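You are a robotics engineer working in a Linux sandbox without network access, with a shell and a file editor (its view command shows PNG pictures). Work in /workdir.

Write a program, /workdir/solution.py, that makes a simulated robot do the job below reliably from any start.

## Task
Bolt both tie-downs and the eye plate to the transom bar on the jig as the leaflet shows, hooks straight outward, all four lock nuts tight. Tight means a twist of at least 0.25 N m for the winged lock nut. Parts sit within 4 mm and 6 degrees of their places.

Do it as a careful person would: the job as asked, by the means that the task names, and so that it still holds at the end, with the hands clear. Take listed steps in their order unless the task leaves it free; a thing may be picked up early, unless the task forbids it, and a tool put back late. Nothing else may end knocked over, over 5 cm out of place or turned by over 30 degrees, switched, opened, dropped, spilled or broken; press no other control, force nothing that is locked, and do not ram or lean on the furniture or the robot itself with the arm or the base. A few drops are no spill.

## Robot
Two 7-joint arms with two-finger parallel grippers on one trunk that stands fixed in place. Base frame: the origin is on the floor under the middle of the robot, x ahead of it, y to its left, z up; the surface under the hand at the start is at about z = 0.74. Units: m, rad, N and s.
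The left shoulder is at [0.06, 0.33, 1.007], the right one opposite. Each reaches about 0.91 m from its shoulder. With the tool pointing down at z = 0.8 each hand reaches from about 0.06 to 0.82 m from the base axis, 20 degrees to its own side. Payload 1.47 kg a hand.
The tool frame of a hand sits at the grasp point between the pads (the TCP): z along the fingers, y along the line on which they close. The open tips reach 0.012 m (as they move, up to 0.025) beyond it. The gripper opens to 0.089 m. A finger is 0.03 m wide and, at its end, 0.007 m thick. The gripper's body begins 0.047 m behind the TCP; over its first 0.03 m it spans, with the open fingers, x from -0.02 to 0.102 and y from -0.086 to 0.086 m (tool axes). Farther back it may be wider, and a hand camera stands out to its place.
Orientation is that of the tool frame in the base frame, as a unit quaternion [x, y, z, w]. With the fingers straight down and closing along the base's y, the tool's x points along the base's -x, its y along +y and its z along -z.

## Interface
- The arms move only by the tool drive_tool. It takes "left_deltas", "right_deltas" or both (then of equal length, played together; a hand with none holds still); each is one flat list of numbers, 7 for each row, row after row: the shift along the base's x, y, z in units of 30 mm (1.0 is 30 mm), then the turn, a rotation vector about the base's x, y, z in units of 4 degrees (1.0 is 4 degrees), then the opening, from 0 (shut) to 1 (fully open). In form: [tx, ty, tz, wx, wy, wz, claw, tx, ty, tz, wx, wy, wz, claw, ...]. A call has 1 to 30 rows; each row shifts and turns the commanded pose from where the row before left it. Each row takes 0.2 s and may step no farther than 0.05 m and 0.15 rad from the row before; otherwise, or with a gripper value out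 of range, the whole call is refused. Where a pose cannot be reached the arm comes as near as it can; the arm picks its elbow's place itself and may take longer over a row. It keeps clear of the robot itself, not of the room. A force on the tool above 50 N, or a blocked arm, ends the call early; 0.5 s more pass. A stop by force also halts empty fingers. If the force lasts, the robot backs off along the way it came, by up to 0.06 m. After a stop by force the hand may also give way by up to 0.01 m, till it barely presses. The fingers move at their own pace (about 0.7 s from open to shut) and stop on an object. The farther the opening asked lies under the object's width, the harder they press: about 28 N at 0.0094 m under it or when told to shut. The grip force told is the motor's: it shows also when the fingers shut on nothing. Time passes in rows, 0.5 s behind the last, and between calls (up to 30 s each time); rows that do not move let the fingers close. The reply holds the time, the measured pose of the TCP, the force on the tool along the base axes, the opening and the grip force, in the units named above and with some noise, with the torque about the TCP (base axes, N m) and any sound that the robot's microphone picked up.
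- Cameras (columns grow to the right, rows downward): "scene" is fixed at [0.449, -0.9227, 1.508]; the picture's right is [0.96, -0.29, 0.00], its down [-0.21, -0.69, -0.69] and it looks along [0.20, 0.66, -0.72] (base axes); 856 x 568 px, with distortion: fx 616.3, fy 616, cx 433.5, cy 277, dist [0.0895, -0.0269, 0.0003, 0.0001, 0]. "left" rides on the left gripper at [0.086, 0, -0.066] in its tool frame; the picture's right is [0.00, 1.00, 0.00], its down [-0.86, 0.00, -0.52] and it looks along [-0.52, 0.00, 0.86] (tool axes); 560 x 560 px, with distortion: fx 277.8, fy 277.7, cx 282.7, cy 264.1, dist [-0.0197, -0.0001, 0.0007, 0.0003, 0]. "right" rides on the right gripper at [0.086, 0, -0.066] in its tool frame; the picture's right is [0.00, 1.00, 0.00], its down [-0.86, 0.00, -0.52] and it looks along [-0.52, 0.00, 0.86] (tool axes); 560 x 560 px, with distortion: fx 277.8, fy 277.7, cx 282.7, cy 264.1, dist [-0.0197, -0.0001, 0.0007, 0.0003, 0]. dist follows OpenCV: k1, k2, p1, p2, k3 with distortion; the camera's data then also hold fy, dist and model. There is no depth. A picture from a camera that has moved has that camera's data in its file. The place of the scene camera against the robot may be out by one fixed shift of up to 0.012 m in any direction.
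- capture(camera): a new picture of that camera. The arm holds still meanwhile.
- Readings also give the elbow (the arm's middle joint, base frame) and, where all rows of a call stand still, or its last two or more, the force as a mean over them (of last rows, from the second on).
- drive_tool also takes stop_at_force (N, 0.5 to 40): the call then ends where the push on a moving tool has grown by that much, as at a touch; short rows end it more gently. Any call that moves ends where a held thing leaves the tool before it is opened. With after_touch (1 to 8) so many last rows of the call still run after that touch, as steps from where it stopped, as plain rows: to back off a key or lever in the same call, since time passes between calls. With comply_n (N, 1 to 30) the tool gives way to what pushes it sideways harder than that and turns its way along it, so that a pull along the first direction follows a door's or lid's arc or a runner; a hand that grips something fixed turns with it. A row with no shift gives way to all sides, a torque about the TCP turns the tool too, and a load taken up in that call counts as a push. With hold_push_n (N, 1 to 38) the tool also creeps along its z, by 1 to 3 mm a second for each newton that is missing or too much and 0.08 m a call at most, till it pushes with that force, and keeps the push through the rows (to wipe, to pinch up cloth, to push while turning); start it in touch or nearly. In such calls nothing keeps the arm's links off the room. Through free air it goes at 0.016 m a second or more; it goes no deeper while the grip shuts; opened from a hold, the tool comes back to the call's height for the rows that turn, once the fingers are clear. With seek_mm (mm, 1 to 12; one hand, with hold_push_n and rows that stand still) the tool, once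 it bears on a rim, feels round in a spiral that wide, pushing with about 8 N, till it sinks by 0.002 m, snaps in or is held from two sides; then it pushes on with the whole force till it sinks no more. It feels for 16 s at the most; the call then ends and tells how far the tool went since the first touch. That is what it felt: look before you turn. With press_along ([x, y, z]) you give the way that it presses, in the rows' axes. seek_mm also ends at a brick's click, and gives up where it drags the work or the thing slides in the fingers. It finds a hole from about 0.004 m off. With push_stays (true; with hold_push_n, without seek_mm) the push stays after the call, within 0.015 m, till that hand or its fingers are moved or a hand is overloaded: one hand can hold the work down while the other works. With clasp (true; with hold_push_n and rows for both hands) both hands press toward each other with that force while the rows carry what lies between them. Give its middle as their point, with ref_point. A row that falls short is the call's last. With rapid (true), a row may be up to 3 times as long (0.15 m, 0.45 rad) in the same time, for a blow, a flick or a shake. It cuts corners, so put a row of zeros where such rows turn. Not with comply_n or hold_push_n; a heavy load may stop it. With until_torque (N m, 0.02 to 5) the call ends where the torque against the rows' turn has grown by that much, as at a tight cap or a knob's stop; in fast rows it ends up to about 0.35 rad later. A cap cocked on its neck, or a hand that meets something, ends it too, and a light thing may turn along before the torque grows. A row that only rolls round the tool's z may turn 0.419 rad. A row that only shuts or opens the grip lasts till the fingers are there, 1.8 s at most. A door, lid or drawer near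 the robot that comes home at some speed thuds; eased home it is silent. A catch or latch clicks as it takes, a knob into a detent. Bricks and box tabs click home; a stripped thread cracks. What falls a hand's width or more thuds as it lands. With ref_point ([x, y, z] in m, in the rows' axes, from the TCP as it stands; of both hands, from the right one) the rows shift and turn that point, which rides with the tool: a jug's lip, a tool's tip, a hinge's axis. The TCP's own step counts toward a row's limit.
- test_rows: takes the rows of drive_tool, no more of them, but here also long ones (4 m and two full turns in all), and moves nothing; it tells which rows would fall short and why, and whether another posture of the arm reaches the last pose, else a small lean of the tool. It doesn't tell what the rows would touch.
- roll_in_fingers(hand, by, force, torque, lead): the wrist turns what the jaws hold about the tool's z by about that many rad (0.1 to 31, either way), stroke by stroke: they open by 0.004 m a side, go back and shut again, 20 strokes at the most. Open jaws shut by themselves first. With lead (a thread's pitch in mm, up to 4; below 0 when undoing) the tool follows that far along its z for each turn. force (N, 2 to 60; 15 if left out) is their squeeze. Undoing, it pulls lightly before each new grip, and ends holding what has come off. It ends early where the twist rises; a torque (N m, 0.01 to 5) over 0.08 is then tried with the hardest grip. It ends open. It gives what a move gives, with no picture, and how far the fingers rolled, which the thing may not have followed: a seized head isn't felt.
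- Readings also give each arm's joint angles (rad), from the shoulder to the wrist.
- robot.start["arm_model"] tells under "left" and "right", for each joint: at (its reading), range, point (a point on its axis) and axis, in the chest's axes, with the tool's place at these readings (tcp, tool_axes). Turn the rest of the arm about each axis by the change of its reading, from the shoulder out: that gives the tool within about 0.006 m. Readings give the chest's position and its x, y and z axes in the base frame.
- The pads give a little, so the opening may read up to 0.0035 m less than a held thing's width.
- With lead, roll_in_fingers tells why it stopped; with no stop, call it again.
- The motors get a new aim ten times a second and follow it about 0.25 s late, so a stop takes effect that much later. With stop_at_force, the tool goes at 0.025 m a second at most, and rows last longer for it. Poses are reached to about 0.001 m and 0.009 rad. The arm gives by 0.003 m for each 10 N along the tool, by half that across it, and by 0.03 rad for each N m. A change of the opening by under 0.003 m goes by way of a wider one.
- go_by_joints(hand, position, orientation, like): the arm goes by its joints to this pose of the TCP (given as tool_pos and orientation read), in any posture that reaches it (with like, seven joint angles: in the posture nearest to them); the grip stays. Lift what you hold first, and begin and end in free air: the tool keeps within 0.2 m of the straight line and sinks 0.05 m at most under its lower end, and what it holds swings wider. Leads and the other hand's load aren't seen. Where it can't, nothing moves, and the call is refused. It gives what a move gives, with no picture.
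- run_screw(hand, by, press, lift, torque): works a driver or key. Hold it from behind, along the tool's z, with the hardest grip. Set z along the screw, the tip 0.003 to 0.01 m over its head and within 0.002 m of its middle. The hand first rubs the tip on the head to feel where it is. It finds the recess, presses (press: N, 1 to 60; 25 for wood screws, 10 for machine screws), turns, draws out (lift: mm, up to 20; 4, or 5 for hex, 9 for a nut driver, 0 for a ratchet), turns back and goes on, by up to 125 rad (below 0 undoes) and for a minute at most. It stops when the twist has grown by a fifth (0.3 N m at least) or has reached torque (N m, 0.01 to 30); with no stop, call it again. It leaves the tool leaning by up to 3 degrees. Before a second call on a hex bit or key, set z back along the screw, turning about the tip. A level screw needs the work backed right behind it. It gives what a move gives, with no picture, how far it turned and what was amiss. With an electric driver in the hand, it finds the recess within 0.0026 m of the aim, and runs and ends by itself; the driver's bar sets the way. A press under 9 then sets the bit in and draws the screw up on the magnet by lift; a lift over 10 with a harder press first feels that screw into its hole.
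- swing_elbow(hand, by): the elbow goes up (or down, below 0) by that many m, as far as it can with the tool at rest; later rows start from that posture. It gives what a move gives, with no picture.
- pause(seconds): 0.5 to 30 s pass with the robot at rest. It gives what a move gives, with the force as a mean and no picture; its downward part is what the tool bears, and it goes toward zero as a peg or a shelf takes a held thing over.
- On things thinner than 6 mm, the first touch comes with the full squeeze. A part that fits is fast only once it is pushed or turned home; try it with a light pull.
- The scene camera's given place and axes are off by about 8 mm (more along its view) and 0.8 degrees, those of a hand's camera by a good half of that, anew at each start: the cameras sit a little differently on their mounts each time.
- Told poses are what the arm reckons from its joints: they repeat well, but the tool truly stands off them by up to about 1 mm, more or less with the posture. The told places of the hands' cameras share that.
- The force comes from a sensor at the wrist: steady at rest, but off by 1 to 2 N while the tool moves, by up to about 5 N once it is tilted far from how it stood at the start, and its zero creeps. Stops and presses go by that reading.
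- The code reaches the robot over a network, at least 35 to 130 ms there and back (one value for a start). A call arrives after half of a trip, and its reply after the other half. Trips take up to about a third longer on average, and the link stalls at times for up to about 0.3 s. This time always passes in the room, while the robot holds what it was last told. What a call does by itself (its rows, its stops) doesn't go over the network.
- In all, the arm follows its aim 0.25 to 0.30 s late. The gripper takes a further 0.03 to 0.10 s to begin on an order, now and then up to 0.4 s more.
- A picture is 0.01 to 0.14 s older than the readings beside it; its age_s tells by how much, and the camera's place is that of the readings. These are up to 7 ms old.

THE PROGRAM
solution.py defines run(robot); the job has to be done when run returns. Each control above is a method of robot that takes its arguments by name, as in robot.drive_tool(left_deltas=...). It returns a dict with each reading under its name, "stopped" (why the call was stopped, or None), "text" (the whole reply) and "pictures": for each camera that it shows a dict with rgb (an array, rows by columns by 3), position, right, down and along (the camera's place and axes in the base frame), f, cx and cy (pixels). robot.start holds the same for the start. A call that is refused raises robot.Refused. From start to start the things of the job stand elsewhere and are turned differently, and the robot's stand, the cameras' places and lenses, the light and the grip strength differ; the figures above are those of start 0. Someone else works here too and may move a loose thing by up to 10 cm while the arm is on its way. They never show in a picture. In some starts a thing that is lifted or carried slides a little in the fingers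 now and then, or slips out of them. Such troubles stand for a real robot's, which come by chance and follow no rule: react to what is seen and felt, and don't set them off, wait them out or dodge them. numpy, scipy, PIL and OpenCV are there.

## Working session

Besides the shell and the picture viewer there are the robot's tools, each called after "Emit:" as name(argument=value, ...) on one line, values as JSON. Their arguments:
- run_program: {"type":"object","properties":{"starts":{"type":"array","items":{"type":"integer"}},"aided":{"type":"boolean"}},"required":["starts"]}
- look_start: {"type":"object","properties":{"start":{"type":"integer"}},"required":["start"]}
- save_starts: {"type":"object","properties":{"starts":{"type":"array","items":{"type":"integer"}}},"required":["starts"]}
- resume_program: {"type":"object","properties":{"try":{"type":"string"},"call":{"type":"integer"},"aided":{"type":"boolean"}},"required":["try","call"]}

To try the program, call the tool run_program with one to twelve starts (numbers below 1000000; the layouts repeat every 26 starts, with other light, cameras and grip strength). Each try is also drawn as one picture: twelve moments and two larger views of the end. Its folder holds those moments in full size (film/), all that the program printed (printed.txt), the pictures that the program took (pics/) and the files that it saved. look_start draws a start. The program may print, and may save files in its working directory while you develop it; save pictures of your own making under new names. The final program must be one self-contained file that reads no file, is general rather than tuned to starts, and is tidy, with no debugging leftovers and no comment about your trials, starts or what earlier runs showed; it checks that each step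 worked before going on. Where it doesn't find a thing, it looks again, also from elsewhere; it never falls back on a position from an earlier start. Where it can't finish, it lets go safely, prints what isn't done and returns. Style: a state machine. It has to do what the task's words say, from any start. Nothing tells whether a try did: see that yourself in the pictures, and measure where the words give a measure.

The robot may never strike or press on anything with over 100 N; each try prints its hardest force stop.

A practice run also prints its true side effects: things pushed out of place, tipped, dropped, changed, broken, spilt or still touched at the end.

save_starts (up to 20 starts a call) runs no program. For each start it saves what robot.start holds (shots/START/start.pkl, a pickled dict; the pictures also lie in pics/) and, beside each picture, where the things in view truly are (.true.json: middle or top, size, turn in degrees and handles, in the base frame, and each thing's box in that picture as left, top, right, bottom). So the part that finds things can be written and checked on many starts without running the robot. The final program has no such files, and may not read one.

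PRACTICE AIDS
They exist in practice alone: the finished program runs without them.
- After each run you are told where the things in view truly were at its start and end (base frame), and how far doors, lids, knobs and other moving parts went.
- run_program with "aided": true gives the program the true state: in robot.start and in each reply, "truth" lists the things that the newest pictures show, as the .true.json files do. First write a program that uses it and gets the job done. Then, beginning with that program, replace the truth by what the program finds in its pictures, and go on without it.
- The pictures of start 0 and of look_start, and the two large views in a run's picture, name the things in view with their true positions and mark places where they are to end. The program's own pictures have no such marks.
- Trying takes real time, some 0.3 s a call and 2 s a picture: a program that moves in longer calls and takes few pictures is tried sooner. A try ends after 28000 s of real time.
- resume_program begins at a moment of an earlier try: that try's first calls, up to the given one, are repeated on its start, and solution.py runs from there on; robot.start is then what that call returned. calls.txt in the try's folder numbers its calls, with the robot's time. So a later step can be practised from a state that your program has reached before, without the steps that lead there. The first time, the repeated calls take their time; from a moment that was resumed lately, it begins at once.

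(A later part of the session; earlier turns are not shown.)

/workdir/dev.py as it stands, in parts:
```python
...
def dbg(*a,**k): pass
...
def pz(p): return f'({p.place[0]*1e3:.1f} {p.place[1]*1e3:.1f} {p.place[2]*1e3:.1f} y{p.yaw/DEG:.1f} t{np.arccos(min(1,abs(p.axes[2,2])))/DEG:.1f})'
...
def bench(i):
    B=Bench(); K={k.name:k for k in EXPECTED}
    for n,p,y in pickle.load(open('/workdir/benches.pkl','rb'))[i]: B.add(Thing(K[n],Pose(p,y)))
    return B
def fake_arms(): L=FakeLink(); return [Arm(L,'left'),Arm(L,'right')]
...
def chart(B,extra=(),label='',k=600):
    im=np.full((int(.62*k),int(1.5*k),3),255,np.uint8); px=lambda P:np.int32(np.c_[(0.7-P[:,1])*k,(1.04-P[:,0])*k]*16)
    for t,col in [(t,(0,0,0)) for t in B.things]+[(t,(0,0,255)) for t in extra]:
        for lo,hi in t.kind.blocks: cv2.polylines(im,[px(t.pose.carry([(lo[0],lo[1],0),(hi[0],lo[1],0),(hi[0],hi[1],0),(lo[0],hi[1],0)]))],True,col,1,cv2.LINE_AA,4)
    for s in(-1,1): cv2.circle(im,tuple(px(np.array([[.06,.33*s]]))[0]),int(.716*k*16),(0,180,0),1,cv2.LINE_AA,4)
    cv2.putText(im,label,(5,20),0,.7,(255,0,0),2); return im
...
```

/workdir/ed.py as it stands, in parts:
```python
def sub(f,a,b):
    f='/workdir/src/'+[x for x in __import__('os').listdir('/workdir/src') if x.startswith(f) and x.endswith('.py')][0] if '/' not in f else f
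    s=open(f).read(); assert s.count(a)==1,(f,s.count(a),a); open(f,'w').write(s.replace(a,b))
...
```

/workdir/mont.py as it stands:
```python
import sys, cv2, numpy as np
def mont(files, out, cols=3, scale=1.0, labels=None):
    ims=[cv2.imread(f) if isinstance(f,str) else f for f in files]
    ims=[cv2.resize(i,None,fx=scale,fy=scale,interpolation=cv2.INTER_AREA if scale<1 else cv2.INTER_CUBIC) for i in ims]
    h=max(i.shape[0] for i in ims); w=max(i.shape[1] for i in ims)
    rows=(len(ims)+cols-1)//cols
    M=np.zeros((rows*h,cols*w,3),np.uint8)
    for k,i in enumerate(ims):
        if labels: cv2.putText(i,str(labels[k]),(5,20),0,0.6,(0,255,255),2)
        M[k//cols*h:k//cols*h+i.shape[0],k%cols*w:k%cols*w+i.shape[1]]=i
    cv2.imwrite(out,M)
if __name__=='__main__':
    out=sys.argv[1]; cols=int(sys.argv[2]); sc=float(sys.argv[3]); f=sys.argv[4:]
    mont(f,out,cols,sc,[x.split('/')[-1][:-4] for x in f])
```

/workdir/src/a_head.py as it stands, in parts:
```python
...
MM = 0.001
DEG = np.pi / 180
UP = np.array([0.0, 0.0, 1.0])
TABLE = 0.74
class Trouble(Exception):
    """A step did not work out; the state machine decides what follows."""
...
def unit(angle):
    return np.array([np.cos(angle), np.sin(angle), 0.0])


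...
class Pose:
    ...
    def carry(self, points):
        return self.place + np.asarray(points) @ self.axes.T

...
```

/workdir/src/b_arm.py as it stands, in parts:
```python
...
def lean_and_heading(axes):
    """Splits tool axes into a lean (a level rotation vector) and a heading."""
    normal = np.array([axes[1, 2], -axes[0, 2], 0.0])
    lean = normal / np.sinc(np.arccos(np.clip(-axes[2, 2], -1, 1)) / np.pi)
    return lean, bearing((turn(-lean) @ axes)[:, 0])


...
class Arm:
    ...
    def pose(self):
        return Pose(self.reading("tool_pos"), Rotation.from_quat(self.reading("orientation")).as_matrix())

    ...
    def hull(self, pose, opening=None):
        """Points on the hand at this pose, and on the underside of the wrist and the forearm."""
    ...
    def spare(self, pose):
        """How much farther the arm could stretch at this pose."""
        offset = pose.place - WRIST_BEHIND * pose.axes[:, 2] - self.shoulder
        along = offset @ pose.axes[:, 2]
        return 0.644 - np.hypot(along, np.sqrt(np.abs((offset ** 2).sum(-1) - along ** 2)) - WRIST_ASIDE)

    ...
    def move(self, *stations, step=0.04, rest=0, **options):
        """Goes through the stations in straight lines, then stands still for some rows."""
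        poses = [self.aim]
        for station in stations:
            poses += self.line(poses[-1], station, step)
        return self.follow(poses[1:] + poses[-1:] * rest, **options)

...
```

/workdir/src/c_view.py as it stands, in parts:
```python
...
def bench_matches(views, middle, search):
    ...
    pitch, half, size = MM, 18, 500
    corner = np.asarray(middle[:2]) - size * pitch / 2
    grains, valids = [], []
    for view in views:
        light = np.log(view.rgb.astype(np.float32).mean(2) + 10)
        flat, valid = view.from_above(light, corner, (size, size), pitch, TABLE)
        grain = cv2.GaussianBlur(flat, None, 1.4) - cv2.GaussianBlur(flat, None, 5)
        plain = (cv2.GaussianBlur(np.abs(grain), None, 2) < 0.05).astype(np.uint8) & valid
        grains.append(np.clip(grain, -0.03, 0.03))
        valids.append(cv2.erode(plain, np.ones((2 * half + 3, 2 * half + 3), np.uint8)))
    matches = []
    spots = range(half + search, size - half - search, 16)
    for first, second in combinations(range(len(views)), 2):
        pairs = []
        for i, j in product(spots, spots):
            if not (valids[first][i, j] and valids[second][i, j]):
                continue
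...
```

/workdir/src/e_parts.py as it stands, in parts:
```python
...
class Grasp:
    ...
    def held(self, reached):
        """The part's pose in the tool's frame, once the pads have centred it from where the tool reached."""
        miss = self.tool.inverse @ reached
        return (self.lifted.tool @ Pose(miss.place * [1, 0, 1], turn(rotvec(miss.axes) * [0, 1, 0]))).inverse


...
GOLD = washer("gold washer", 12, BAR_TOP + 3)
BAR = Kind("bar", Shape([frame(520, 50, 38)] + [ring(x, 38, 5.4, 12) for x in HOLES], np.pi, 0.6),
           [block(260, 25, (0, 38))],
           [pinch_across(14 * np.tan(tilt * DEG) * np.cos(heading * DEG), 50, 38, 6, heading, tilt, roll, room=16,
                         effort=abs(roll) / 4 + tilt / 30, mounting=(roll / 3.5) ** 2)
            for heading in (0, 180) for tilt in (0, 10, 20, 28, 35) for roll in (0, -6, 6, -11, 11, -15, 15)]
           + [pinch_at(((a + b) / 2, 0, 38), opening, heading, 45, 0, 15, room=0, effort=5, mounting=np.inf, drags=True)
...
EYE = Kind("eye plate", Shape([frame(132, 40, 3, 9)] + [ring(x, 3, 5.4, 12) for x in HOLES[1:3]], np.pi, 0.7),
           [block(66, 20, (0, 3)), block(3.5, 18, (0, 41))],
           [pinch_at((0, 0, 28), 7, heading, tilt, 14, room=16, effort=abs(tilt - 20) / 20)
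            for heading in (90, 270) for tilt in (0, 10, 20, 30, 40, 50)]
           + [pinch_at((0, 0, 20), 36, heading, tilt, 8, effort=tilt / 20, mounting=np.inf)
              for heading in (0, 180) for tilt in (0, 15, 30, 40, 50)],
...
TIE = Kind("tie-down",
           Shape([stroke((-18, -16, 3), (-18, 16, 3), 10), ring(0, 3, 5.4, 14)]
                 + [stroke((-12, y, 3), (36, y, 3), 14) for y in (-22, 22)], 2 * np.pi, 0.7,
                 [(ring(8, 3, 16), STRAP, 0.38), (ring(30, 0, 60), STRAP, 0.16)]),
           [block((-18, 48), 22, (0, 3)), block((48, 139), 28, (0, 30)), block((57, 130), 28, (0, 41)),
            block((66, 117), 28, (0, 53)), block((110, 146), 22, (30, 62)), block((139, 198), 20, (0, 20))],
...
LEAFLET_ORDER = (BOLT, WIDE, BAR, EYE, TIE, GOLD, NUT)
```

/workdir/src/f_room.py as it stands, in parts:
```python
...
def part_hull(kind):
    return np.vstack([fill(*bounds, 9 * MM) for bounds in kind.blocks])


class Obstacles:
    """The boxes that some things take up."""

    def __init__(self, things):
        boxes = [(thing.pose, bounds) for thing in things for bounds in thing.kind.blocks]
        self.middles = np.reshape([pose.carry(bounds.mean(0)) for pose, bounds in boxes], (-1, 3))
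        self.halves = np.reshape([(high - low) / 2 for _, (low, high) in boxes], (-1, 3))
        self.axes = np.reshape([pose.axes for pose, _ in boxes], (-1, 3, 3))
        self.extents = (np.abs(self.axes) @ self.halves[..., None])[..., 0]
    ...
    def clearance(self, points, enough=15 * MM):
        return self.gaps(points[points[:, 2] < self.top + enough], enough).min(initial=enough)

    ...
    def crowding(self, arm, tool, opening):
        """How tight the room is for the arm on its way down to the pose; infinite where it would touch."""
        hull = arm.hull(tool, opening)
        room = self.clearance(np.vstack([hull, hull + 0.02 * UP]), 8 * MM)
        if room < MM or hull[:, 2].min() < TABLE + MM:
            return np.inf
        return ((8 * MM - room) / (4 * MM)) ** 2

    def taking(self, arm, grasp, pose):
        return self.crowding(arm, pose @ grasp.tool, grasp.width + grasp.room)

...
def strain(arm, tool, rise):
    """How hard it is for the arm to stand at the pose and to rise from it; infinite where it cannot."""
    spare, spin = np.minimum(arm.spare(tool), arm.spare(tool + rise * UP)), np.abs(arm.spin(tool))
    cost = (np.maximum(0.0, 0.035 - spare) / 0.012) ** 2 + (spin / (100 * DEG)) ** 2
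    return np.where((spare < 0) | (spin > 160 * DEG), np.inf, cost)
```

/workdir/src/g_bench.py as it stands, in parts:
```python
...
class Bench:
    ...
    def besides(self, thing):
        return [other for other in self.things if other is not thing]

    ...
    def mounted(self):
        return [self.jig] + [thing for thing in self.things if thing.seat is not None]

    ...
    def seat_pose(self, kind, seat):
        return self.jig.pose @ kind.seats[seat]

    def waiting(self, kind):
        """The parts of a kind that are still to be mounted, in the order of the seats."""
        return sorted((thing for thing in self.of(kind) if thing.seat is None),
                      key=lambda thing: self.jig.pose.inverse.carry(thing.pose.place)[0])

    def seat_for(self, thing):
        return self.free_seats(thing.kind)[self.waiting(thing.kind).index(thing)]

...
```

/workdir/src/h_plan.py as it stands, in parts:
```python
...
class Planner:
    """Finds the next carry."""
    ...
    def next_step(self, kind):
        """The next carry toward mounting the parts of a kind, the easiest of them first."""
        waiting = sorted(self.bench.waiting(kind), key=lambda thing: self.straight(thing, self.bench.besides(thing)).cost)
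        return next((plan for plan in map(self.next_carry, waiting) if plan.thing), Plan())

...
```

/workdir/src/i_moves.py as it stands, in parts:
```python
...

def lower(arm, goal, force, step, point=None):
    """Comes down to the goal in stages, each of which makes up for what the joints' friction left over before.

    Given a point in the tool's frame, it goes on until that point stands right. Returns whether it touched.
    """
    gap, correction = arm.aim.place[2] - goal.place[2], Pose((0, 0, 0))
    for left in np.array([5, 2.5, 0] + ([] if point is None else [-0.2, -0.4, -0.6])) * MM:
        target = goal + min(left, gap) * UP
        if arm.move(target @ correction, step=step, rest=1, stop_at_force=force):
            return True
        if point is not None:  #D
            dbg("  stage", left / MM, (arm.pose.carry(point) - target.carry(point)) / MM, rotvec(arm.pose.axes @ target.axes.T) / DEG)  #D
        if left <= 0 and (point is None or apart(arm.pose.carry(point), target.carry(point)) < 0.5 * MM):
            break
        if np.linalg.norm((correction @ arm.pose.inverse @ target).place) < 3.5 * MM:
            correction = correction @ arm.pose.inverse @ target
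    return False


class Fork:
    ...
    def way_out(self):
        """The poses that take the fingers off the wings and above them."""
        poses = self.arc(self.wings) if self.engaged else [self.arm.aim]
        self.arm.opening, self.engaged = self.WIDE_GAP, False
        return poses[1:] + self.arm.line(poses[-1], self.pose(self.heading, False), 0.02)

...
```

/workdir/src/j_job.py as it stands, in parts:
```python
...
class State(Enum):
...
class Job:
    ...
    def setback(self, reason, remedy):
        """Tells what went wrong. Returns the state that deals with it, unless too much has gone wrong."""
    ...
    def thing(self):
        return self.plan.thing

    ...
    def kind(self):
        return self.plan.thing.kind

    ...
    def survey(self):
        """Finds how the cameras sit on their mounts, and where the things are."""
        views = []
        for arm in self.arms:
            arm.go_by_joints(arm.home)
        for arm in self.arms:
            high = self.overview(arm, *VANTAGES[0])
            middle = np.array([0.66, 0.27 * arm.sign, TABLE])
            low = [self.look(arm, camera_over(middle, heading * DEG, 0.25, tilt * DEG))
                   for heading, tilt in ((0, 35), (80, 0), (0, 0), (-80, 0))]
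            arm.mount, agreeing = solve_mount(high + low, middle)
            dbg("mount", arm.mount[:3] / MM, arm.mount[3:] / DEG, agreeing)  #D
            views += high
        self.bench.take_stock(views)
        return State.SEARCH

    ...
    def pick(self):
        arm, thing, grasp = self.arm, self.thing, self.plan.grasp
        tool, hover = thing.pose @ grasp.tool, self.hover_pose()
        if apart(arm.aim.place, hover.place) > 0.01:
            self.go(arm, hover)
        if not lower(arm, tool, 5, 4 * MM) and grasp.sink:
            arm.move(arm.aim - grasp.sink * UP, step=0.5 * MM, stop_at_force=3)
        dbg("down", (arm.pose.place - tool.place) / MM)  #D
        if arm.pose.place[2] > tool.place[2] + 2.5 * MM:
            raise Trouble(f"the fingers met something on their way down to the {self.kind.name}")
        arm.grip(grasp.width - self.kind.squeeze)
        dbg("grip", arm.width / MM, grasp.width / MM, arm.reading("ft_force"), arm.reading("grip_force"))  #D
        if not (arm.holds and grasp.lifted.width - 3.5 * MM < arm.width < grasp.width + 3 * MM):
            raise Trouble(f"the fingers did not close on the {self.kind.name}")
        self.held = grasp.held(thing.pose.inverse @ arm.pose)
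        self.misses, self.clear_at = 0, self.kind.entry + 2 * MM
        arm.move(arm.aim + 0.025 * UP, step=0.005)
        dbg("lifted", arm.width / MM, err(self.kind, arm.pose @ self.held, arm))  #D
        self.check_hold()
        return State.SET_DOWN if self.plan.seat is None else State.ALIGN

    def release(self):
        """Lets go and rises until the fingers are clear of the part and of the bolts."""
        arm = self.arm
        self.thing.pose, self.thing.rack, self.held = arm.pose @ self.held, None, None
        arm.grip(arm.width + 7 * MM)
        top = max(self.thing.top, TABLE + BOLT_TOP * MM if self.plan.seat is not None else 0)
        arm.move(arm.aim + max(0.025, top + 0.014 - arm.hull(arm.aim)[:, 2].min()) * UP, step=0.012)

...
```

```bash
cd /workdir; cat src/dbg.py build.py x13.py x12.py dev.py fake.py t2.py st.py ed.py
```

```text
# ======================= dev harness
import pickle, time, io, base64, traceback
np.set_printoptions(precision=2,suppress=True,linewidth=200)
PICS=[]; STATES=[]; TAG=['']; CALLS=[0]; T0=time.time(); LINK=[None]; LOG=[]
def dbg(*a,show=False):
    s=f'[{CALLS[0]} {LINK[0].now["time_s"]:.0f}s] '+' '.join(f'{x:.2f}' if isinstance(x,(float,np.floating)) else str(x) for x in a)
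    LOG.append(s)
    if show: print(s)
def pz(p): return f'({p.place[0]*1e3:.1f} {p.place[1]*1e3:.1f} {p.place[2]*1e3:.1f} y{p.yaw/DEG:.1f} t{np.arccos(min(1,abs(p.axes[2,2])))/DEG:.1f})'
def tru(name='',near=None):
    T=[t for t in (LINK[0].truth or []) if name in t['name']]
    if near is not None: T=sorted(T,key=lambda t:np.linalg.norm(np.array(t['centre'])-near))[:1]
    return [(t['centre'],t['yaw'],t['tilt'],t.get('foot_top_z')) for t in T]
STOP=[None]
NAMES={BOLT:('bolt',31.5),WIDE:('wide',1),GOLD:('small gold',1),BAR:('bar',19),EYE:('eye',20.5),TIE:('tie-down',31),NUT:('nut',11)}
def err(K,pose,arm=None):
    if not LINK[0].truth: return ''
    if arm: arm.picture()
    c=pose.carry(np.array([90 if K is TIE else 0,0,NAMES[K][1]])*MM); t=tru(NAMES[K][0],c)
    return f'TRUE{np.round((np.array(t[0][0])-c)/MM,1)} y{wrap(t[0][1]*DEG-pose.yaw,np.pi)/DEG:.1f} t{t[0][2]}' if t else 'TRUE?'
_picture=Arm.picture
def _pic(self):
    v=_picture(self); v.side=self.side; v.tag=TAG[0]; v.t=self.link.now['time_s']; v.q=self.reading('joint angles'); v.n=len(PICS)
    PICS.append({k:getattr(v,k) for k in ['lens','dist','width','side','tag','t','q']}|dict(rgb=cv2.imencode('.png',v.rgb)[1],mount=self.mount.copy(),
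        told_axes=v.told.axes,told_place=v.told.place,tool=v.tool.place,tool_axes=v.tool.axes,call=CALLS[0],truth=self.link.truth))
    return v
Arm.picture=_pic
_call=Link.call
Link.truth=None
def _c(self,control,**a):
    CALLS[0]+=1; r=_call(self,control,**a)
    if 'truth' in r: self.truth=r['truth']['things'] if isinstance(r['truth'],dict) else r['truth']
    self.last=r
    if r.get('stopped') and 'as much as was asked' not in r['stopped']: dbg('  stopped:',r['stopped'])
    snd=[l for l in r.get('text','').split('\n') if 'sound' in l.lower() or 'heard' in l.lower()]
    if snd: dbg('  SOUND',snd)
    return r
Link.call=_c
class _P(pickle.Pickler):
    def persistent_id(s,o):
        if isinstance(o,Link): return 'LINK'
        if isinstance(o,Enum): return f'{type(o).__name__}.{o.name}'
        if type(o).__name__=='Grasp':
            for k,K in zip(('BOLT','WIDE','BAR','EYE','TIE','GOLD','NUT'),LEAFLET_ORDER):
                if o in K.grasps: return f'{k}.grasps[{K.grasps.index(o)}]'
        if isinstance(o,type) or type(o).__name__ in('Shape','Kind'):
            for k,v in globals().items():
                if v is o and (not isinstance(o,type) or o.__module__==Arm.__module__): return k
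class _U(pickle.Unpickler):
    def persistent_load(s,k): return LINK[0] if k=='LINK' else eval(k,globals())
def dumps(o):
    b=io.BytesIO(); _P(b,protocol=1).dump(o); return b.getvalue()
def checkpoint(job,label):
    TAG[0]=(job.plan.thing.kind.name+' ' if job.plan.thing else '')+label.lower(); STATES.append((CALLS[0],TAG[0],dumps(job)))
def dev_run(robot,main):
    LINK[0]=link=Link(robot)
    if RESUME: CALLS[0]=RESUME[0]; job=_U(io.BytesIO(base64.b64decode(RESUME[1]))).load()
    else: job=Job(link)
    try: main(job)
    except Exception: print(traceback.format_exc()[-900:])
    finally:
        pickle.dump(PICS,open('pics.pkl','wb')); pickle.dump(STATES,open('states.pkl','wb')); open('log.txt','w').write('\n'.join(LOG)+'\n')
        print('real',round(time.time()-T0),'sim',link.now['time_s'],'calls',CALLS[0],'pics',len(PICS))
"""build.py [exp.py] [run call]  -> dev solution.py ;  build.py final"""
import sys,glob,pickle,base64,re
a=sys.argv[1:]
src=''.join(open(f).read().rstrip()+'\n\n\n' for f in sorted(glob.glob('/workdir/src/[a-z]_*.py')))
if a==['final']:
    src='\n'.join(l for l in src.split('\n') if not l.endswith('#D')).rstrip()+'\n'
else:
    exp=open(a.pop(0)).read() if a and a[0].endswith('.py') else 'def main(job): job.run()\n'
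    res=None
    if a:
        d=glob.glob(f'/workdir/runs/{a[0]}*')[0]; S=[s for s in pickle.load(open(d+'/states.pkl','rb')) if s[0]==int(a[1])]
        s=S[int(a[2]) if len(a)>2 else -1]; print('resume',d,s[:2]); res=(s[0],base64.b64encode(s[2]).decode())
    src+=open('/workdir/src/dbg.py').read()+f'\nRESUME={res!r}\n'+exp+'\ndef run(robot): dev_run(robot,main)\n'
compile(src,'solution.py','exec'); open('/workdir/solution.py','w').write(src)
# drop dataset: small parts are let go on their way to the seat
import random
DROP=[None]; REC=[]
_follow=Arm.follow
def follow(self,poses,**o):
    if DROP[0] and len(poses)>6:
        DROP[0]=None; k=random.randrange(1,len(poses)-3)
        rows=[]; aim=self.aim
        if k>24: _follow(self,poses[:k-20]); poses=poses[k-20:]; k=20; aim=self.aim
        op=self.opening; self.opening=self.width+0.012
        for n,p in enumerate(poses[:k+3]):
            rows+=[*(p.place-aim.place)/0.03,*rotvec(p.axes@aim.axes.T)/(4*DEG),(op if n<k else self.opening)/FULL_OPENING]; aim=p
        self.link.call('drive_tool',**{self.side+'_deltas':[float(v) for v in rows]}); self.aim=self.pose
        raise Trouble('dropped')
    return _follow(self,poses,**o)
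Arm.follow=follow
def main(job):
    global LEAFLET_ORDER
    key=int(job.arms[0].pose.place[2]*1e4); random.seed(key)
    job.survey(); job.search(); B=job.bench
    late=B.jig.pose.place[1]>-0.09 and B.jig.pose.place[0]<0.71
    ALL=LEAFLET_ORDER
    if late:
        LEAFLET_ORDER=ALL[:5]; fin=Job.finish; Job.finish=lambda s:State.DONE; job.state=State.CHOOSE; job.run(); Job.finish=fin
    for K in ((NUT,GOLD) if late else (BOLT,NUT,WIDE,GOLD,EYE)):
        LEAFLET_ORDER=(K,)
        for n in range(len(B.waiting(K))):
            job.reviewed=True; job.state=job.choose()
            if job.state is not State.APPROACH: break
            t=job.thing
            try:
                if job.approach() is not State.PICK: raise Trouble('x')
                nxt=job.pick(); DROP[0]=True; getattr(job,nxt.name.lower())()
            except Trouble as e:
                arm=job.arm; DROP[0]=None
                if str(e)=='dropped' or 'slipped' in str(e):
                    at=arm.pose@job.held; job.held=None; t.pose=Pose((0,0,-1)); arm.grip(FULL_OPENING); arm.move(arm.aim+0.04*UP)
                    m=at_height(at.place,TABLE); out=arm.outward(m); TAG[0]=f'drop {len(REC)}'; seen=[]
                    for sw,ti,d in ((0,31,.28),(60,10,.24),(0,10,.24),(-60,10,.24),(0,50,.24)):
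                        job.look(arm,camera_over(m,out+sw*DEG,d,ti*DEG)); seen+=[x for x in job.link.truth if NAMES[K][0] in x['name']]
                    REC.append((K.name,at.place,at.axes,seen,[(x.kind.name,x.pose.place,x.pose.axes,x.seat) for x in B.things if x is not t]))
                    pickle.dump(REC,open('drops.pkl','wb')); TAG[0]=''
                else: dbg('skip',K.name,e,show=True); arm.move(arm.aim+0.04*UP)
            job.held=None; t.pose=Pose((0,0,-1)); t.seat=B.seat_for(t); t.rack=None
def _skip(self):
    self.thing.pose = Pose(self.fork.foot, self.fork.outward + self.fork.wings); self.thing.seat = self.plan.seat; self.fork=None
    return State.CHOOSE
Job.run_down=_skip
def main(job): job.run()
import glob, pickle, json, sys, time, os
def dbg(*a,**k): pass
TAG=['']
for f in sorted(glob.glob('/workdir/src/[a-z]_*.py')): exec(compile(open(f).read(),f,'exec'))
from mont import mont
np.set_printoptions(precision=4,suppress=True,linewidth=170)
def load(run):
    if isinstance(run,int): run=glob.glob(f'/workdir/runs/{run:03d}_*')[0]
    elif not run.startswith('/') and not run.startswith('runs'): run=sorted(glob.glob('/workdir/runs/'+run+'*'))[0]
    V=[]
    for p in pickle.load(open(run+'/pics.pkl','rb')):
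        v=View.__new__(View); v.__dict__.update(p); v.rgb=cv2.imdecode(p['rgb'],1); v.told=Pose(p['told_place'],p['told_axes']); v.tool=Pose(p['tool'],p['tool_axes']); v.remount(p['mount']); v.n=len(V); V.append(v)
    return V
def bgr(v): return v.rgb[...,::-1].copy()
def truth(i):
    T={}
    for c in ['scene','left','right']:
        for t in json.load(open(f'/workdir/shots/{i%26}/pics/000_{c}.true.json'))['things']: T[(t['name'],tuple(t['centre']))]=t
    return list(T.values())
def survey(i,tags=('survey',)):
    M=pickle.load(open('/workdir/mounts.pkl','rb'))[i]
    V=[v for v in load(glob.glob(f'/workdir/runs/00[789]_start{i}')[0]) if v.tag in tags]
    for v in V: v.remount(M[v.side])
    return V
def ortho(v,c,yaw,L,W,res,z):
    u,w=np.meshgrid((np.arange(int(L/res))-int(L/res)/2)*res,(np.arange(int(W/res))-int(W/res)/2)*res)
    P=at_height(c,z)+u[...,None]*unit(yaw)-w[...,None]*unit(yaw+np.pi/2)
    return cv2.remap(bgr(v),v.project(P).astype(np.float32),None,cv2.INTER_CUBIC)
def grid(im,res,step=0.01):
    h,w=im.shape[:2]; im=im.copy()
    for k in range(-30,31):
        x=int(round(w/2+k*step/res)); y=int(round(h/2+k*step/res)); l=12 if k%5==0 else 5
        cv2.line(im,(x,0),(x,l),(0,0,255),1); cv2.line(im,(0,y),(l,y),(0,0,255),1)
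    return im
def pz(p): return f'({p.place[0]*1e3:.1f} {p.place[1]*1e3:.1f} {p.place[2]*1e3:.1f} y{p.yaw/DEG:.1f} t{np.arccos(min(1,abs(p.axes[2,2])))/DEG:.1f})'
def crop(v,c,half=60,scale=4,marks=()):
    u=v.project(np.asarray(c,float)); x0,y0=np.round(u).astype(int)-half
    im=cv2.resize(cv2.getRectSubPix(bgr(v),(2*half+1,2*half+1),(float(x0+half),float(y0+half))),None,fx=scale,fy=scale,interpolation=cv2.INTER_CUBIC)
    for P,col in zip(marks,[(0,0,255),(0,255,0),(255,255,0),(255,0,255)]):
        for q in v.project(P): cv2.circle(im,tuple(np.round(((q-[x0,y0])+0.5)*scale-0.5).astype(int)),1,col,-1)
    return im
class FakeLink:
    def __init__(s,i=0): s.now=pickle.load(open(f'/workdir/shots/{i}/start.pkl','rb'))
def bench(i):
    B=Bench(); K={k.name:k for k in EXPECTED}
    for n,p,y in pickle.load(open('/workdir/benches.pkl','rb'))[i]: B.add(Thing(K[n],Pose(p,y)))
    return B
def fake_arms(): L=FakeLink(); return [Arm(L,'left'),Arm(L,'right')]
def tr(v,name,near):
    T=[t for t in (v.truth or []) if name in t['name']]
    return min(T,key=lambda t:np.linalg.norm(np.array(t['centre'])-near)) if T else None
def chart(B,extra=(),label='',k=600):
    im=np.full((int(.62*k),int(1.5*k),3),255,np.uint8); px=lambda P:np.int32(np.c_[(0.7-P[:,1])*k,(1.04-P[:,0])*k]*16)
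    for t,col in [(t,(0,0,0)) for t in B.things]+[(t,(0,0,255)) for t in extra]:
        for lo,hi in t.kind.blocks: cv2.polylines(im,[px(t.pose.carry([(lo[0],lo[1],0),(hi[0],lo[1],0),(hi[0],hi[1],0),(lo[0],hi[1],0)]))],True,col,1,cv2.LINE_AA,4)
    for s in(-1,1): cv2.circle(im,tuple(px(np.array([[.06,.33*s]]))[0]),int(.716*k*16),(0,180,0),1,cv2.LINE_AA,4)
    cv2.putText(im,label,(5,20),0,.7,(255,0,0),2); return im
def surveys():
    "(name, layout, overview views) of all runs that have a survey"
    for i in range(26): yield f'007_{i}',i,lambda i=i:survey(i)
    seen=set()
    for d in sorted(glob.glob('/workdir/runs/0[12][0-9]_start*'),reverse=True):
        n=int(d.split('start')[1])
        if n<26 or n in seen or int(d.split('/')[-1][:3])<16 or not os.path.exists(d+'/log.txt') or open(d+'/log.txt').read().count('] mount')<2: continue
        seen.add(n)
        def get(d=d):
            import re
            M=[np.array(re.sub(r'[\[\]]',' ',l.split('mount')[1]).split()[:6],float)*np.r_[[MM]*3,[DEG]*3] for l in open(d+'/log.txt') if '] mount' in l][:2]
            V=[v for v in load(d)[:13] if v.place[2]>1.1]
            for v in V: v.remount(M[v.side=='right'])
            return V
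        yield d.split('/')[-1],n%26,get
"""offline smoke test of the state machine: fake.py layout [seed]  (seed>0 injects failures)"""
from dev import *
import random, io, contextlib
import dev; dev.checkpoint=lambda *a: None
dev.err=lambda *a: ""
class Refused(Exception): pass
class Robot:
    Refused=Refused
    def __init__(s,i,p):
        s.start=pickle.load(open(f'/workdir/shots/{i}/start.pkl','rb')); s.now=dict(s.start); s.p=p; s.n=0
        s.pose={k:Pose(s.start[k+'_tool_pos'],Rotation.from_quat(s.start[k+'_orientation']).as_matrix()) for k in('left','right')}
        s.cam={k:s.pose[k].inverse@told_pose(s.start['pictures'][k]) for k in s.pose}
    def reply(s,stopped=None):
        s.n+=1; r=dict(s.now); r['stopped']=stopped; r['time_s']=s.n
        for k,p in s.pose.items():
            r[k+'_tool_pos']=p.place.tolist(); r[k+'_orientation']=Rotation.from_matrix(p.axes).as_quat().tolist(); r[k+'_joint angles']=[0,0,1.1*(random.random()<s.p),0,0,0,0]
            f=s.job.fork; r[k+'_wrist_torque']=(-p.axes[:,2]*(max(0,f.turns-5.8)*8 if f and f.engaged else 0)).tolist()
        s.now=r; return r
    def go_by_joints(s,hand,position,orientation,like): s.pose[hand]=Pose(position,Rotation.from_quat(orientation).as_matrix()); return s.reply()
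    def capture(s,camera):
        r=s.reply(); c=s.pose[camera]@s.cam[camera]
        r['pictures']={camera:dict(s.start['pictures'][camera],position=c.place,right=c.axes[:,0],down=c.axes[:,1],along=c.axes[:,2])}; return r
    def drive_tool(s,**a):
        k='left' if 'left_deltas' in a else 'right'; rows=np.reshape(a[k+'_deltas'],(-1,7)); j=s.job; stop=None
        assert 1<=len(rows)<=30 and (rows[:,6]>=0).all() and (rows[:,6]<=1).all()
        ax=s.pose[k].axes
        for r in rows:
            lim=0.419 if np.linalg.norm(np.cross(r[3:6],ax[:,2]))<0.02*np.linalg.norm(r[3:6]) and np.linalg.norm(r[:3])<0.04 else 0.15
            if np.linalg.norm(r[:3])*.03>.05 or np.linalg.norm(r[3:6])*4*DEG>lim: print('ROW TOO LONG',j.state,r); raise Refused('row')
            ax=turn(r[3:6]*4*DEG)@ax
        if j.state is State.THREAD and rows[0,2]>0 and 'stop_at_force' in a and random.random()>3*s.p: rows=rows[:0]; stop='pull'
        elif random.random()<s.p/4: rows=rows[:len(rows)//2]; stop=random.choice(['force','a thing has left the tool' if j.held else 'blocked'])
        for r in rows: s.pose[k]=Pose(s.pose[k].place+r[:3]*.03,turn(r[3:6]*4*DEG)@s.pose[k].axes)
        w=a[k+'_deltas'][-1]*FULL_OPENING
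        if (j.held or j.state is State.PICK) and j.arm.side==k and not (stop and 'left' in stop): w=max(w,j.plan.grasp.width-MM)
        s.now[k+'_grip_width']=w
        return s.reply(stop)
def trial(i,seed):
    random.seed(seed); R=Robot(i,0.03*(seed>0)); j=R.job=Job(Link(R)); B=j.bench; true=bench(i); seen=set()
    dev.solve_mount=lambda v,m:(np.zeros(6),500)
    def stock(views):
        if not B.things: B.things+=true.things
        for t in true.things:
            if t not in B.things: t.rack=None; t.pose=Pose((0.55,-0.45,TABLE)); B.things.append(t)
    B.take_stock=stock; B.review=lambda v:None
    pin=B.pinpoint
    def pinpoint(view,edges,pose,freedom,landmarks=()):
        if (j.state,j.kind) not in seen: seen.add((j.state,j.kind)); pin(view,edges,pose,freedom,landmarks)
        return pose,(0.9 if random.random()>(20 if j.state in(State.CHECK,State.CHECK_BOLT) else 2)*R.p*(seed%2)+R.p else random.choice([0.1,0.4]))
    B.pinpoint=pinpoint
    fa=B.find_again
    def again(t,views,m,r):
        if 'fa' not in seen: seen.add('fa'); p,k=t.pose,t.rack; fa(t,views,m,r); t.pose,t.rack=p,k
        if j.state is State.CHECK or apart(t.pose.place,B.jig.pose.place)<0.2 and not t.rack: return False
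        t.pose=t.rack.pose@t.nook if t.rack else Pose(at_height(t.pose.place,TABLE),t.pose.yaw); return True
    B.find_again=again
    t0=time.time(); j.run(); print('== layout',i,'seed',seed,'calls',R.n,'setbacks',j.setbacks,round(time.time()-t0),'s')
if __name__=='__main__':
    for seed in map(int,sys.argv[2:] or [0]): trial(int(sys.argv[1]),seed)
from dev import *
import multiprocessing as mp
KS=[globals()[k] for k in sys.argv[1:] if not k.isdigit()]; I=[int(k) for k in sys.argv[1:] if k.isdigit()] or range(26)
def d(p): return f'{p.arm.side[0]}{"D" if p.grasp.drags else "W" if abs(p.grasp.width-.042)<1e-4 else ""}{np.arccos(min(1,-p.grasp.lifted.tool.axes[2,2]))/DEG:.0f}'+(f'/{np.arcsin(abs(p.grasp.tool.axes[2,1]))/DEG:.0f}' if p.grasp.flush else '')+f':{p.cost:.0f}'
def job(i):
    B=bench(i); P=Planner(fake_arms(),B); s=f'{i:2d}'; t0=time.time(); B.spots
    for K in LEAFLET_ORDER:
        if K in KS: s+=' | '+K.name[:3]
        while B.waiting(K):
            t=B.waiting(K)[0]
            if K in KS:
                p=P.next_step(K)
                if p.thing is None: s+=' --'
                else:
                    t=p.thing; s+=' '+('' if t.kind is K else '['+t.kind.name[:3]+']')+d(p)
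                    if p.seat is None: t.pose=p.goal; t.shifts+=1; s+='>'; continue
            t.seat=B.seat_for(t); t.pose=B.seat_pose(K,t.seat)
    return s.replace('> ','>')+f' {time.time()-t0:.0f}s'
with mp.Pool(2) as p: print('\n'.join(p.map(job,I,1)))
import sys,glob,re
pre,kind=sys.argv[1],sys.argv[2]; keys=sys.argv[3].split(',')
for d in sorted(glob.glob(f'runs/{pre}*')):
    on=False; out=None
    for l in open(d+'/log.txt'):
        l=l.rstrip(); b=l.split('] ',1)[1] if '] ' in l else l
        if b.startswith('-----'):
            if out: print(out)
            on=b.startswith('----- '+kind); out=(d.split('start')[1]+' '+l.split()[0]+' '+re.sub(r'\(.*?y(\S+) t(\S+)\)',r'y\1 t\2',b[7+len(kind):],count=1).split('(')[0]) if on else None
        elif on and any(b.startswith(k) for k in keys):
            if b.startswith('hover'): b='hover '+b.split(') ')[-1]
            out+=' | '+re.sub(r' +',' ',b).replace('[ ','[').replace('TRUE','T')
    if out: print(out)
def sub(f,a,b):
    f='/workdir/src/'+[x for x in __import__('os').listdir('/workdir/src') if x.startswith(f) and x.endswith('.py')][0] if '/' not in f else f
    s=open(f).read(); assert s.count(a)==1,(f,s.count(a),a); open(f,'w').write(s.replace(a,b))
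def between(f,a,z,b):
    "replace from a up to (not including) z"
    f='/workdir/src/'+[x for x in __import__('os').listdir('/workdir/src') if x.startswith(f) and x.endswith('.py')][0]
    s=open(f).read(); assert s.count(a)==1,(f,s.count(a),a); i=s.index(a); j=s.index(z,i+len(a)) if z else len(s); open(f,'w').write(s[:i]+b+s[j:])
```

```bash
cd /workdir; export OMP_NUM_THREADS=1; cat > e1.py <<'EOF'
from ed import *
sub('c_','np.clip(grain, -0.03, 0.03)','np.clip(grain, -0.05, 0.05)')
sub('j_','middle = np.array([0.66, 0.27 * arm.sign, TABLE])','middle = np.array([0.66, (0.27 + 0.08 * (self.setbacks % 3)) * arm.sign, TABLE])')
sub('j_','''            views += high
''','''            if agreeing < 200:
                return self.setback(f"the {arm.side} camera sees too little of the bench's grain", State.SURVEY)
            views += high
''')
sub('f_','''class Obstacles:''','''def upward(points):
    """The points, and where they pass when they rise out from among the things."""
    return np.vstack([points + rise * UP for rise in np.arange(0, 0.101, 0.02)])


class Obstacles:''')
sub('f_','room = self.clearance(np.vstack([hull, hull + 0.02 * UP]), 8 * MM)','room = self.clearance(upward(hull[hull[:, 2] < self.top + 8 * MM]), 8 * MM)')
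sub('i_','''def lower(arm''','''def way_out(arm, load, overhangs, obstacles):
    """The shortest level shift after which the hand and its load can rise past what hangs over the bench."""
    points = np.vstack([arm.hull(arm.aim), arm.aim.carry(load)])
    points = points[points[:, 2] < obstacles.top + 0.01]
    for distance, angle in product(np.arange(0, 0.111, 0.01), np.arange(0, 360, 30) * DEG):
        shift = distance * unit(angle)
        if overhangs.clearance(upward(points + shift)) > 2 * MM and (not distance or (
                arm.spare(arm.aim + shift) > 0
                and all(obstacles.clearance(points + share * shift) > 0 for share in np.arange(1, 6) / 5))):
            return shift
    raise Trouble("there is no way out from under the mounted parts")


def lower(arm''')
sub('j_','''        arm.move(arm.aim + 0.025 * UP, step=0.005)
''','''        if thing.loose:
            self.draw_out()
        arm.move(arm.aim + 0.025 * UP, step=0.005)
''')
sub('j_','''    def release(self):''','''    def draw_out(self):
        """Takes the part in hand out from under anything that hangs over it."""
        arm = self.arm
        shift = way_out(arm, self.held.carry(part_hull(self.kind)), Obstacles(self.bench.mounted[1:]),
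                        Obstacles(self.bench.besides(self.thing)))
        dbg("way out", shift / MM)  #D
        if shift.any() and arm.move(arm.aim + 3 * MM * UP, arm.aim + 3 * MM * UP + shift, step=0.005, stop_at_force=12):
            raise Trouble(f"the {self.kind.name} is caught under a mounted part")

    def release(self):''')
EOF
python3 e1.py && python3 build.py && time python3 t2.py EYE TIE NUT 1 3 4 5 13 15 21 24
```

```text
 1 | eye -- | tie l20:1 [win]rW45:8>r0:3>r0:2 | win l0:1 r0:1 r0:2 r20:4 3s
 3 | eye r0:5>r20:1 | tie r10:1 l10/8:5>l30:2 | win r0:1 r10:2 r20:3 rW15:8>l20:4 5s
 4 | eye r20:0 | tie l10:1 [win]rW0:4>r40:4>r0:1 | win r0:1 r10:2 r45:5>l0:1 -- 10s
 5 | eye r30:3 | tie l10:3>l10:2 r20:4>r0:2 | win r0:1 r10:2 r20:5 r45:7>r0:2 5s
13 | eye r20:0 | tie l30:4 r20:4>r0:2 | win r10:2 r20:4 r0:5>l20:3 r45:6>r10:2 5s
15 | eye -- | tie r10:3>r0:2 l10:4>l30:3 | win r0:1 r10:2 r20:5 r45:11>r20:3 3s
21 | eye r15:3>r20:1 | tie l10:1 r20:4>r0:2 | win r10:2 r20:4 r0:3>l10:2 -- 5s
24 | eye r10:2 | tie r40/8:6>r0:2 l0/8:5>l40:2 | win r0:1 r0:1 r20:4 r20:4 3s
real	0m20.000s
user	0m35.657s
sys	0m0.914s
```

```bash
cd /workdir; export OMP_NUM_THREADS=1; time python3 t2.py BOLT WIDE BAR EYE TIE GOLD NUT | sed -e 's/| bol[^|]*//' 
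```

```text
 0 | wid r20:0 r20:0 l20:1 l20:0 | bar [win]r0:4>r28/15:9>r0:1 | eye r30:1 | tie l0:2 r30:4>r0:2 | gol r20:3 l20:3 r20:3 r20:3 | win r0:1 r0:1 r10:2 r30:5>r10:2 30s
 1 | wid l20:0 l20:1 l20:1 l40:2 | bar [eye]r0:1>lD45:13>r28:4 | eye r20:0 | tie l20:1 [win]rW45:8>r0:3>r0:2 | gol r20:3 r20:3 l20:3 r20:3 | win l0:1 r0:1 r0:2 r20:4 25s
 2 | wid r20:0 l20:0 r20:0 l20:0 | bar [tie]l0:3>rD45:9>l28:2 | eye r40:1 | tie l0:1 r20:4>r0:2 | gol r20:3 l20:3 r20:3 r20:3 | win r0:1 r0:2 r10:2 r20:6 21s
 3 | wid r20:0 l20:1 r30:1 l30:1 | bar [eye]r20:2>[tie]r10:3>rD45:21>r35/6:9 | eye r20:0 | tie r0:1 l10/8:5>l30:2 | gol r20:3 r20:3 r20:3 r20:3 | win r0:1 r10:2 r20:3 rW15:8>l20:4 32s
 4 | wid l20:0 l20:0 l20:0 l20:0 | bar [win]l30:5>l20/15:8>l20:1 | eye r20:0 | tie l10:1 [win]rW0:4>r40:4>r0:1 | gol l20:3 l20:3 l20:3 l20:3 | win l0:1 r0:1 r10:2 r45:5>l0:1 28s
 5 | wid r20:0 r20:0 r20:0 l20:0 | bar r20/15:8>r0:1 | eye r30:3 | tie l10:3>l10:2 r20:4>r0:2 | gol r20:3 r20:3 r20:3 r20:3 | win r0:1 r10:2 r20:5 r45:7>r0:2 22s
 6 | wid l20:0 l20:1 r30:1 r30:1 | bar [win]r0:1>lD45:16>r35/6:7 | eye r20:0 | tie l0:2 r10:3>r0:2 | gol r20:3 r20:3 r20:3 r20:3 | win r0:1 r0:1 r10:3 l10:5 20s
 7 | wid l20:0 l20:0 r30:1 r40:1 | bar r28/15:9>r0:1 | eye r20:1 | tie l0:1 r20:3>r0:2 | gol r20:3 r20:3 r20:3 r20:3 | win r0:2 r0:2 rW45:8>r10:2 rW30:6>l0:1 30s
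 8 | wid r20:0 l20:1 l20:1 r20:0 | bar [tie]l0:3>[win]r0:2>rD45:13>r28:6 | eye r30:5 | tie l0:1 [win]r0:2>r20:4>r0:2 | gol l20:3 r20:3 r20:3 r20:3 | win r0:1 r0:1 r10:2 r45:5>r10:2 43s
 9 | wid l20:0 l20:1 r40:1 l20:1 | bar [tie]r20:4>[tie]l40:5>[win]rW15:5>rD45:11>l28:2 | eye r20:0 | tie l0:1 r0:2 | gol r20:3 l20:3 r20:3 r20:3 | win r0:2 r0:2 l0:2 r10:4 25s
10 | wid r20:0 r20:0 l20:0 l20:0 | bar r28/6:8 | eye r40:1 | tie r10:2 l30:4>l0:2 | gol r20:3 r20:3 r20:3 r20:3 | win r0:2 r10:2 r10:2 r0:5 16s
11 | wid r20:0 l20:0 l20:1 r20:0 | bar [win]r0:1>lD45:11>l28:2 | eye r15:2>r20:0 | tie l0:1 [win]r10:5>r20:4>r0:2 | gol l20:3 r20:3 r30:4 -- | win r0:1 r0:2 r10:2 rW15:5>l0:1 36s
12 | wid l20:0 l20:0 l20:0 l20:0 | bar lD45:14>l20/6:6 | eye r20:1 | tie r20:3>r0:2 l40:6>l0:2 | gol l20:3 l20:3 l20:3 l20:3 | win l0:1 r0:2 r10:3 rW45:8>l0:1 23s
13 | wid l20:0 l20:1 r30:1 l40:1 | bar rD45:38>[tie]r20:7>r20/15:12>r28:2 | eye r20:0 | tie r0:2 l30:4 | gol l20:3 r20:3 r20:3 r20:3 | win r10:2 r20:4 r0:5>l20:3 r45:6>r10:2 22s
14 | wid l20:0 l20:1 l20:1 r30:1 | bar [tie]l10:2>[win]r0:3>rD45:12>r28:4 | eye r20:1 | tie l0:1 r0:3>r0:2 | gol r20:3 r20:3 r20:3 r20:3 | win r0:2 r20:3 l0:4 r45:4>r0:1 37s
15 | wid r20:0 r20:0 l20:0 r30:1 | bar [eye]r20:1>rD45:27>r28/6:15 | eye r20:0 | tie r10:3>r0:2 l10:4>l30:3 | gol r20:3 r20:3 r20:3 r20:3 | win r0:1 r10:2 r20:5 r45:11>r20:3 32s
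16 | wid l20:0 l20:0 l20:0 l20:0 | bar l35/6:9 | eye r15:1>r20:0 | tie r0:2 l0:2 | gol l20:3 l20:3 l20:3 l20:3 | win r0:2 r20:4 r45:7>r10:2 r20:5>l0:1 21s
17 | wid r20:0 r20:0 l20:0 l20:0 | bar [tie]l0:4>[tie]l0:3>rD45:16>l35/6:8 | eye r20:0 | tie l0:1 r10:3>r0:2 | gol r20:3 l20:3 r20:3 r20:3 | win r0:1 r0:1 l20:3 r45:4>r0:1 34s
18 | wid l20:0 l20:1 l30:1 l40:2 | bar [win]r0:2>lD45:14>l28:3 | eye r10:1 | tie r30:6>r0:1 l20/28:10>l20:1 | gol l20:3 r20:3 r30:3 r40:4 | win l0:1 r10:2 r10:2 r0:2 32s
19 | wid r20:0 r20:0 l20:0 l20:0 | bar r35/15:9>r28:2 | eye r20:1 | tie l40:3 r20:4>r0:2 | gol r20:3 l20:3 r20:3 r20:3 | win r0:1 r10:2 r45:5>r10:2 r45:9>l0:2 43s
20 | wid l20:0 l20:0 l20:0 l20:0 | bar l35/6:6 | eye r20:0 | tie l30:2 r40:3 | gol l20:3 l20:3 r20:3 l20:3 | win r0:1 l0:1 r10:2 lW30:8>l0:1 14s
21 | wid l20:0 r20:0 l20:0 r30:1 | bar [win]r0:3>r35/15:24>r28:5 | eye r15:3>r20:1 | tie l10:1 r20:4>r0:2 | gol r20:3 r20:3 l20:3 l20:3 | win l10:2 r10:2 r20:4 r0:4>l20:3 29s
22 | wid r20:0 l20:0 l20:0 r30:1 | bar r20/11:7>r0:0 | eye r40:1 | tie l0:2 [win]r0:3>r10:3>r0:2 | gol r20:3 r20:3 r20:3 r20:3 | win r0:1 r0:2 l0:2 r10:2 19s
23 | wid r20:0 l20:1 l20:1 r30:1 | bar [win]r10:4>rD45:15>r35/6:7 | eye r50:9>r20:0 | tie l30:6 [win]rW0:4>r40:6>r0:2 | gol r20:3 r20:3 r20:3 r20:3 | win r0:1 r0:2 r10:3 r45:5>r0:1 35s
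24 | wid r20:0 r20:0 r20:0 r20:0 | bar rD45:28>r20/15:9>r20:1 | eye r10:2 | tie r40/8:6>r0:2 l0/8:5>l40:2 | gol r20:3 r20:3 r20:3 r20:3 | win r0:1 r0:1 r20:4 r20:4 23s
25 | wid r20:0 l20:0 l20:1 r30:1 | bar [tie]l0:2>[eye]r0:2>rD45:11>r28:3 | eye r20:0 | tie l0:1 r0:3 | gol r20:3 r20:3 r20:3 r20:3 | win r0:1 l10:2 r10:3 rW30:6>r0:1 20s
real	6m3.275s
user	10m55.603s
sys	0m9.144s
```

```bash
cd /workdir; export OMP_NUM_THREADS=1; cat > t3.py <<'EOF'
from dev import *
i=11
B=bench(i); P=Planner(fake_arms(),B); B.spots
for K in LEAFLET_ORDER[:6]:
    while B.waiting(K):
        t=B.waiting(K)[0]
        if K in (BAR,EYE,TIE,GOLD):
            p=P.next_step(K)
            if p.thing is None: break
            t=p.thing
            if p.seat is None: t.pose=p.goal; t.shifts+=1; continue
        t.seat=B.seat_for(t); t.pose=B.seat_pose(K,t.seat)
cv2.imwrite('view/a.png',chart(B,B.waiting(GOLD),k=900))
t=B.waiting(GOLD)[0]; print(pz(t.pose), B.seat_for(t))
O=Obstacles(B.besides(t))
for arm in P.arms:
    L=[(strain(arm,t.pose@g.tool,.025),O.taking(arm,g,t.pose),g) for g in t.grasps]
    print(arm.side,[(round(float(a),1),round(b,1),pz(t.pose@g.tool)[-14:]) for a,b,g in L if a<np.inf and b<np.inf][:10], sum(a<np.inf for a,b,g in L))
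EOF
python3 t3.py
```

```text
(637.0 -299.8 759.0 y115.0 t0.0) 0
left [] 4
right [] 155
```

View /workdir/view/a.png

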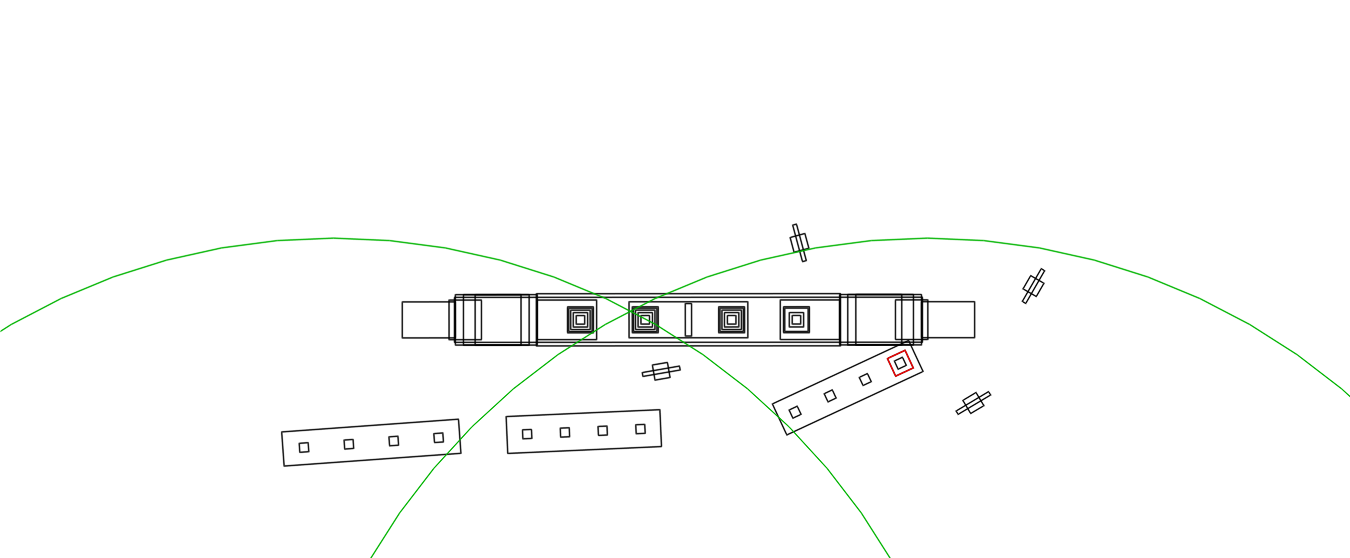

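```bash
cd /workdir; export OMP_NUM_THREADS=1; cat >> t3.py <<'EOF'
arm=P.arms[1]
R=[]
for g in t.grasps:
    if strain(arm,t.pose@g.tool,.025)<np.inf:
        h=arm.hull(t.pose@g.tool,g.width+g.room)
        R.append((O.clearance(np.vstack([h,h+.02*UP]))/MM,O.clearance(upward(h))/MM,O.clearance(h)/MM,lean_and_heading((t.pose@g.tool).axes)[1]/DEG,pz(t.pose@g.tool)[-6:]))
for r in sorted(R,reverse=True)[:12]: print(r)
EOF
python3 t3.py
```

```text
(637.0 -299.8 759.0 y115.0 t0.0) 0
left [] 4
right [] 155
(np.float64(0.8086177289791975), np.float64(-1.9405477570463292), np.float64(0.8086177289791975), np.float64(4.961580430322224), 't40.0)')
(np.float64(0.7608558631110214), np.float64(-2.239144136888988), np.float64(0.7608558631110214), np.float64(-5.038419569677816), 't40.0)')
(np.float64(-2.607011838648615), np.float64(-5.607011838648607), np.float64(-2.607011838648615), np.float64(14.961580430322211), 't40.0)')
(np.float64(-2.6453934627105324), np.float64(-5.645393462710546), np.float64(-2.6453934627105324), np.float64(-15.038419569677794), 't40.0)')
(np.float64(-5.130220054102449), np.float64(-5.130220054102449), np.float64(-5.130220054102449), np.float64(4.9615804303222255), 't30.0)')
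(np.float64(-5.130220054102449), np.float64(-5.130220054102449), np.float64(-5.130220054102449), np.float64(-5.038419569677818), 't30.0)')
(np.float64(-5.130220054102449), np.float64(-7.5684143118416), np.float64(-5.130220054102449), np.float64(-15.038419569677798), 't30.0)')
(np.float64(-5.13022005410256), np.float64(-6.695431725397098), np.float64(-5.13022005410256), np.float64(14.961580430322211), 't30.0)')
(np.float64(-5.2342068776962885), np.float64(-8.234206877696284), np.float64(-5.2342068776962885), np.float64(24.9615804303222), 't40.0)')
(np.float64(-5.262042053726781), np.float64(-8.262042053726791), np.float64(-5.262042053726781), np.float64(-25.03841956967779), 't40.0)')
(np.float64(-6.993141396326907), np.float64(-9.993141396326902), np.float64(-6.993141396326907), np.float64(34.96158043032219), 't40.0)')
(np.float64(-7.009584366587468), np.float64(-10.009584366587463), np.float64(-7.009584366587468), np.float64(-35.03841956967778), 't40.0)')
```

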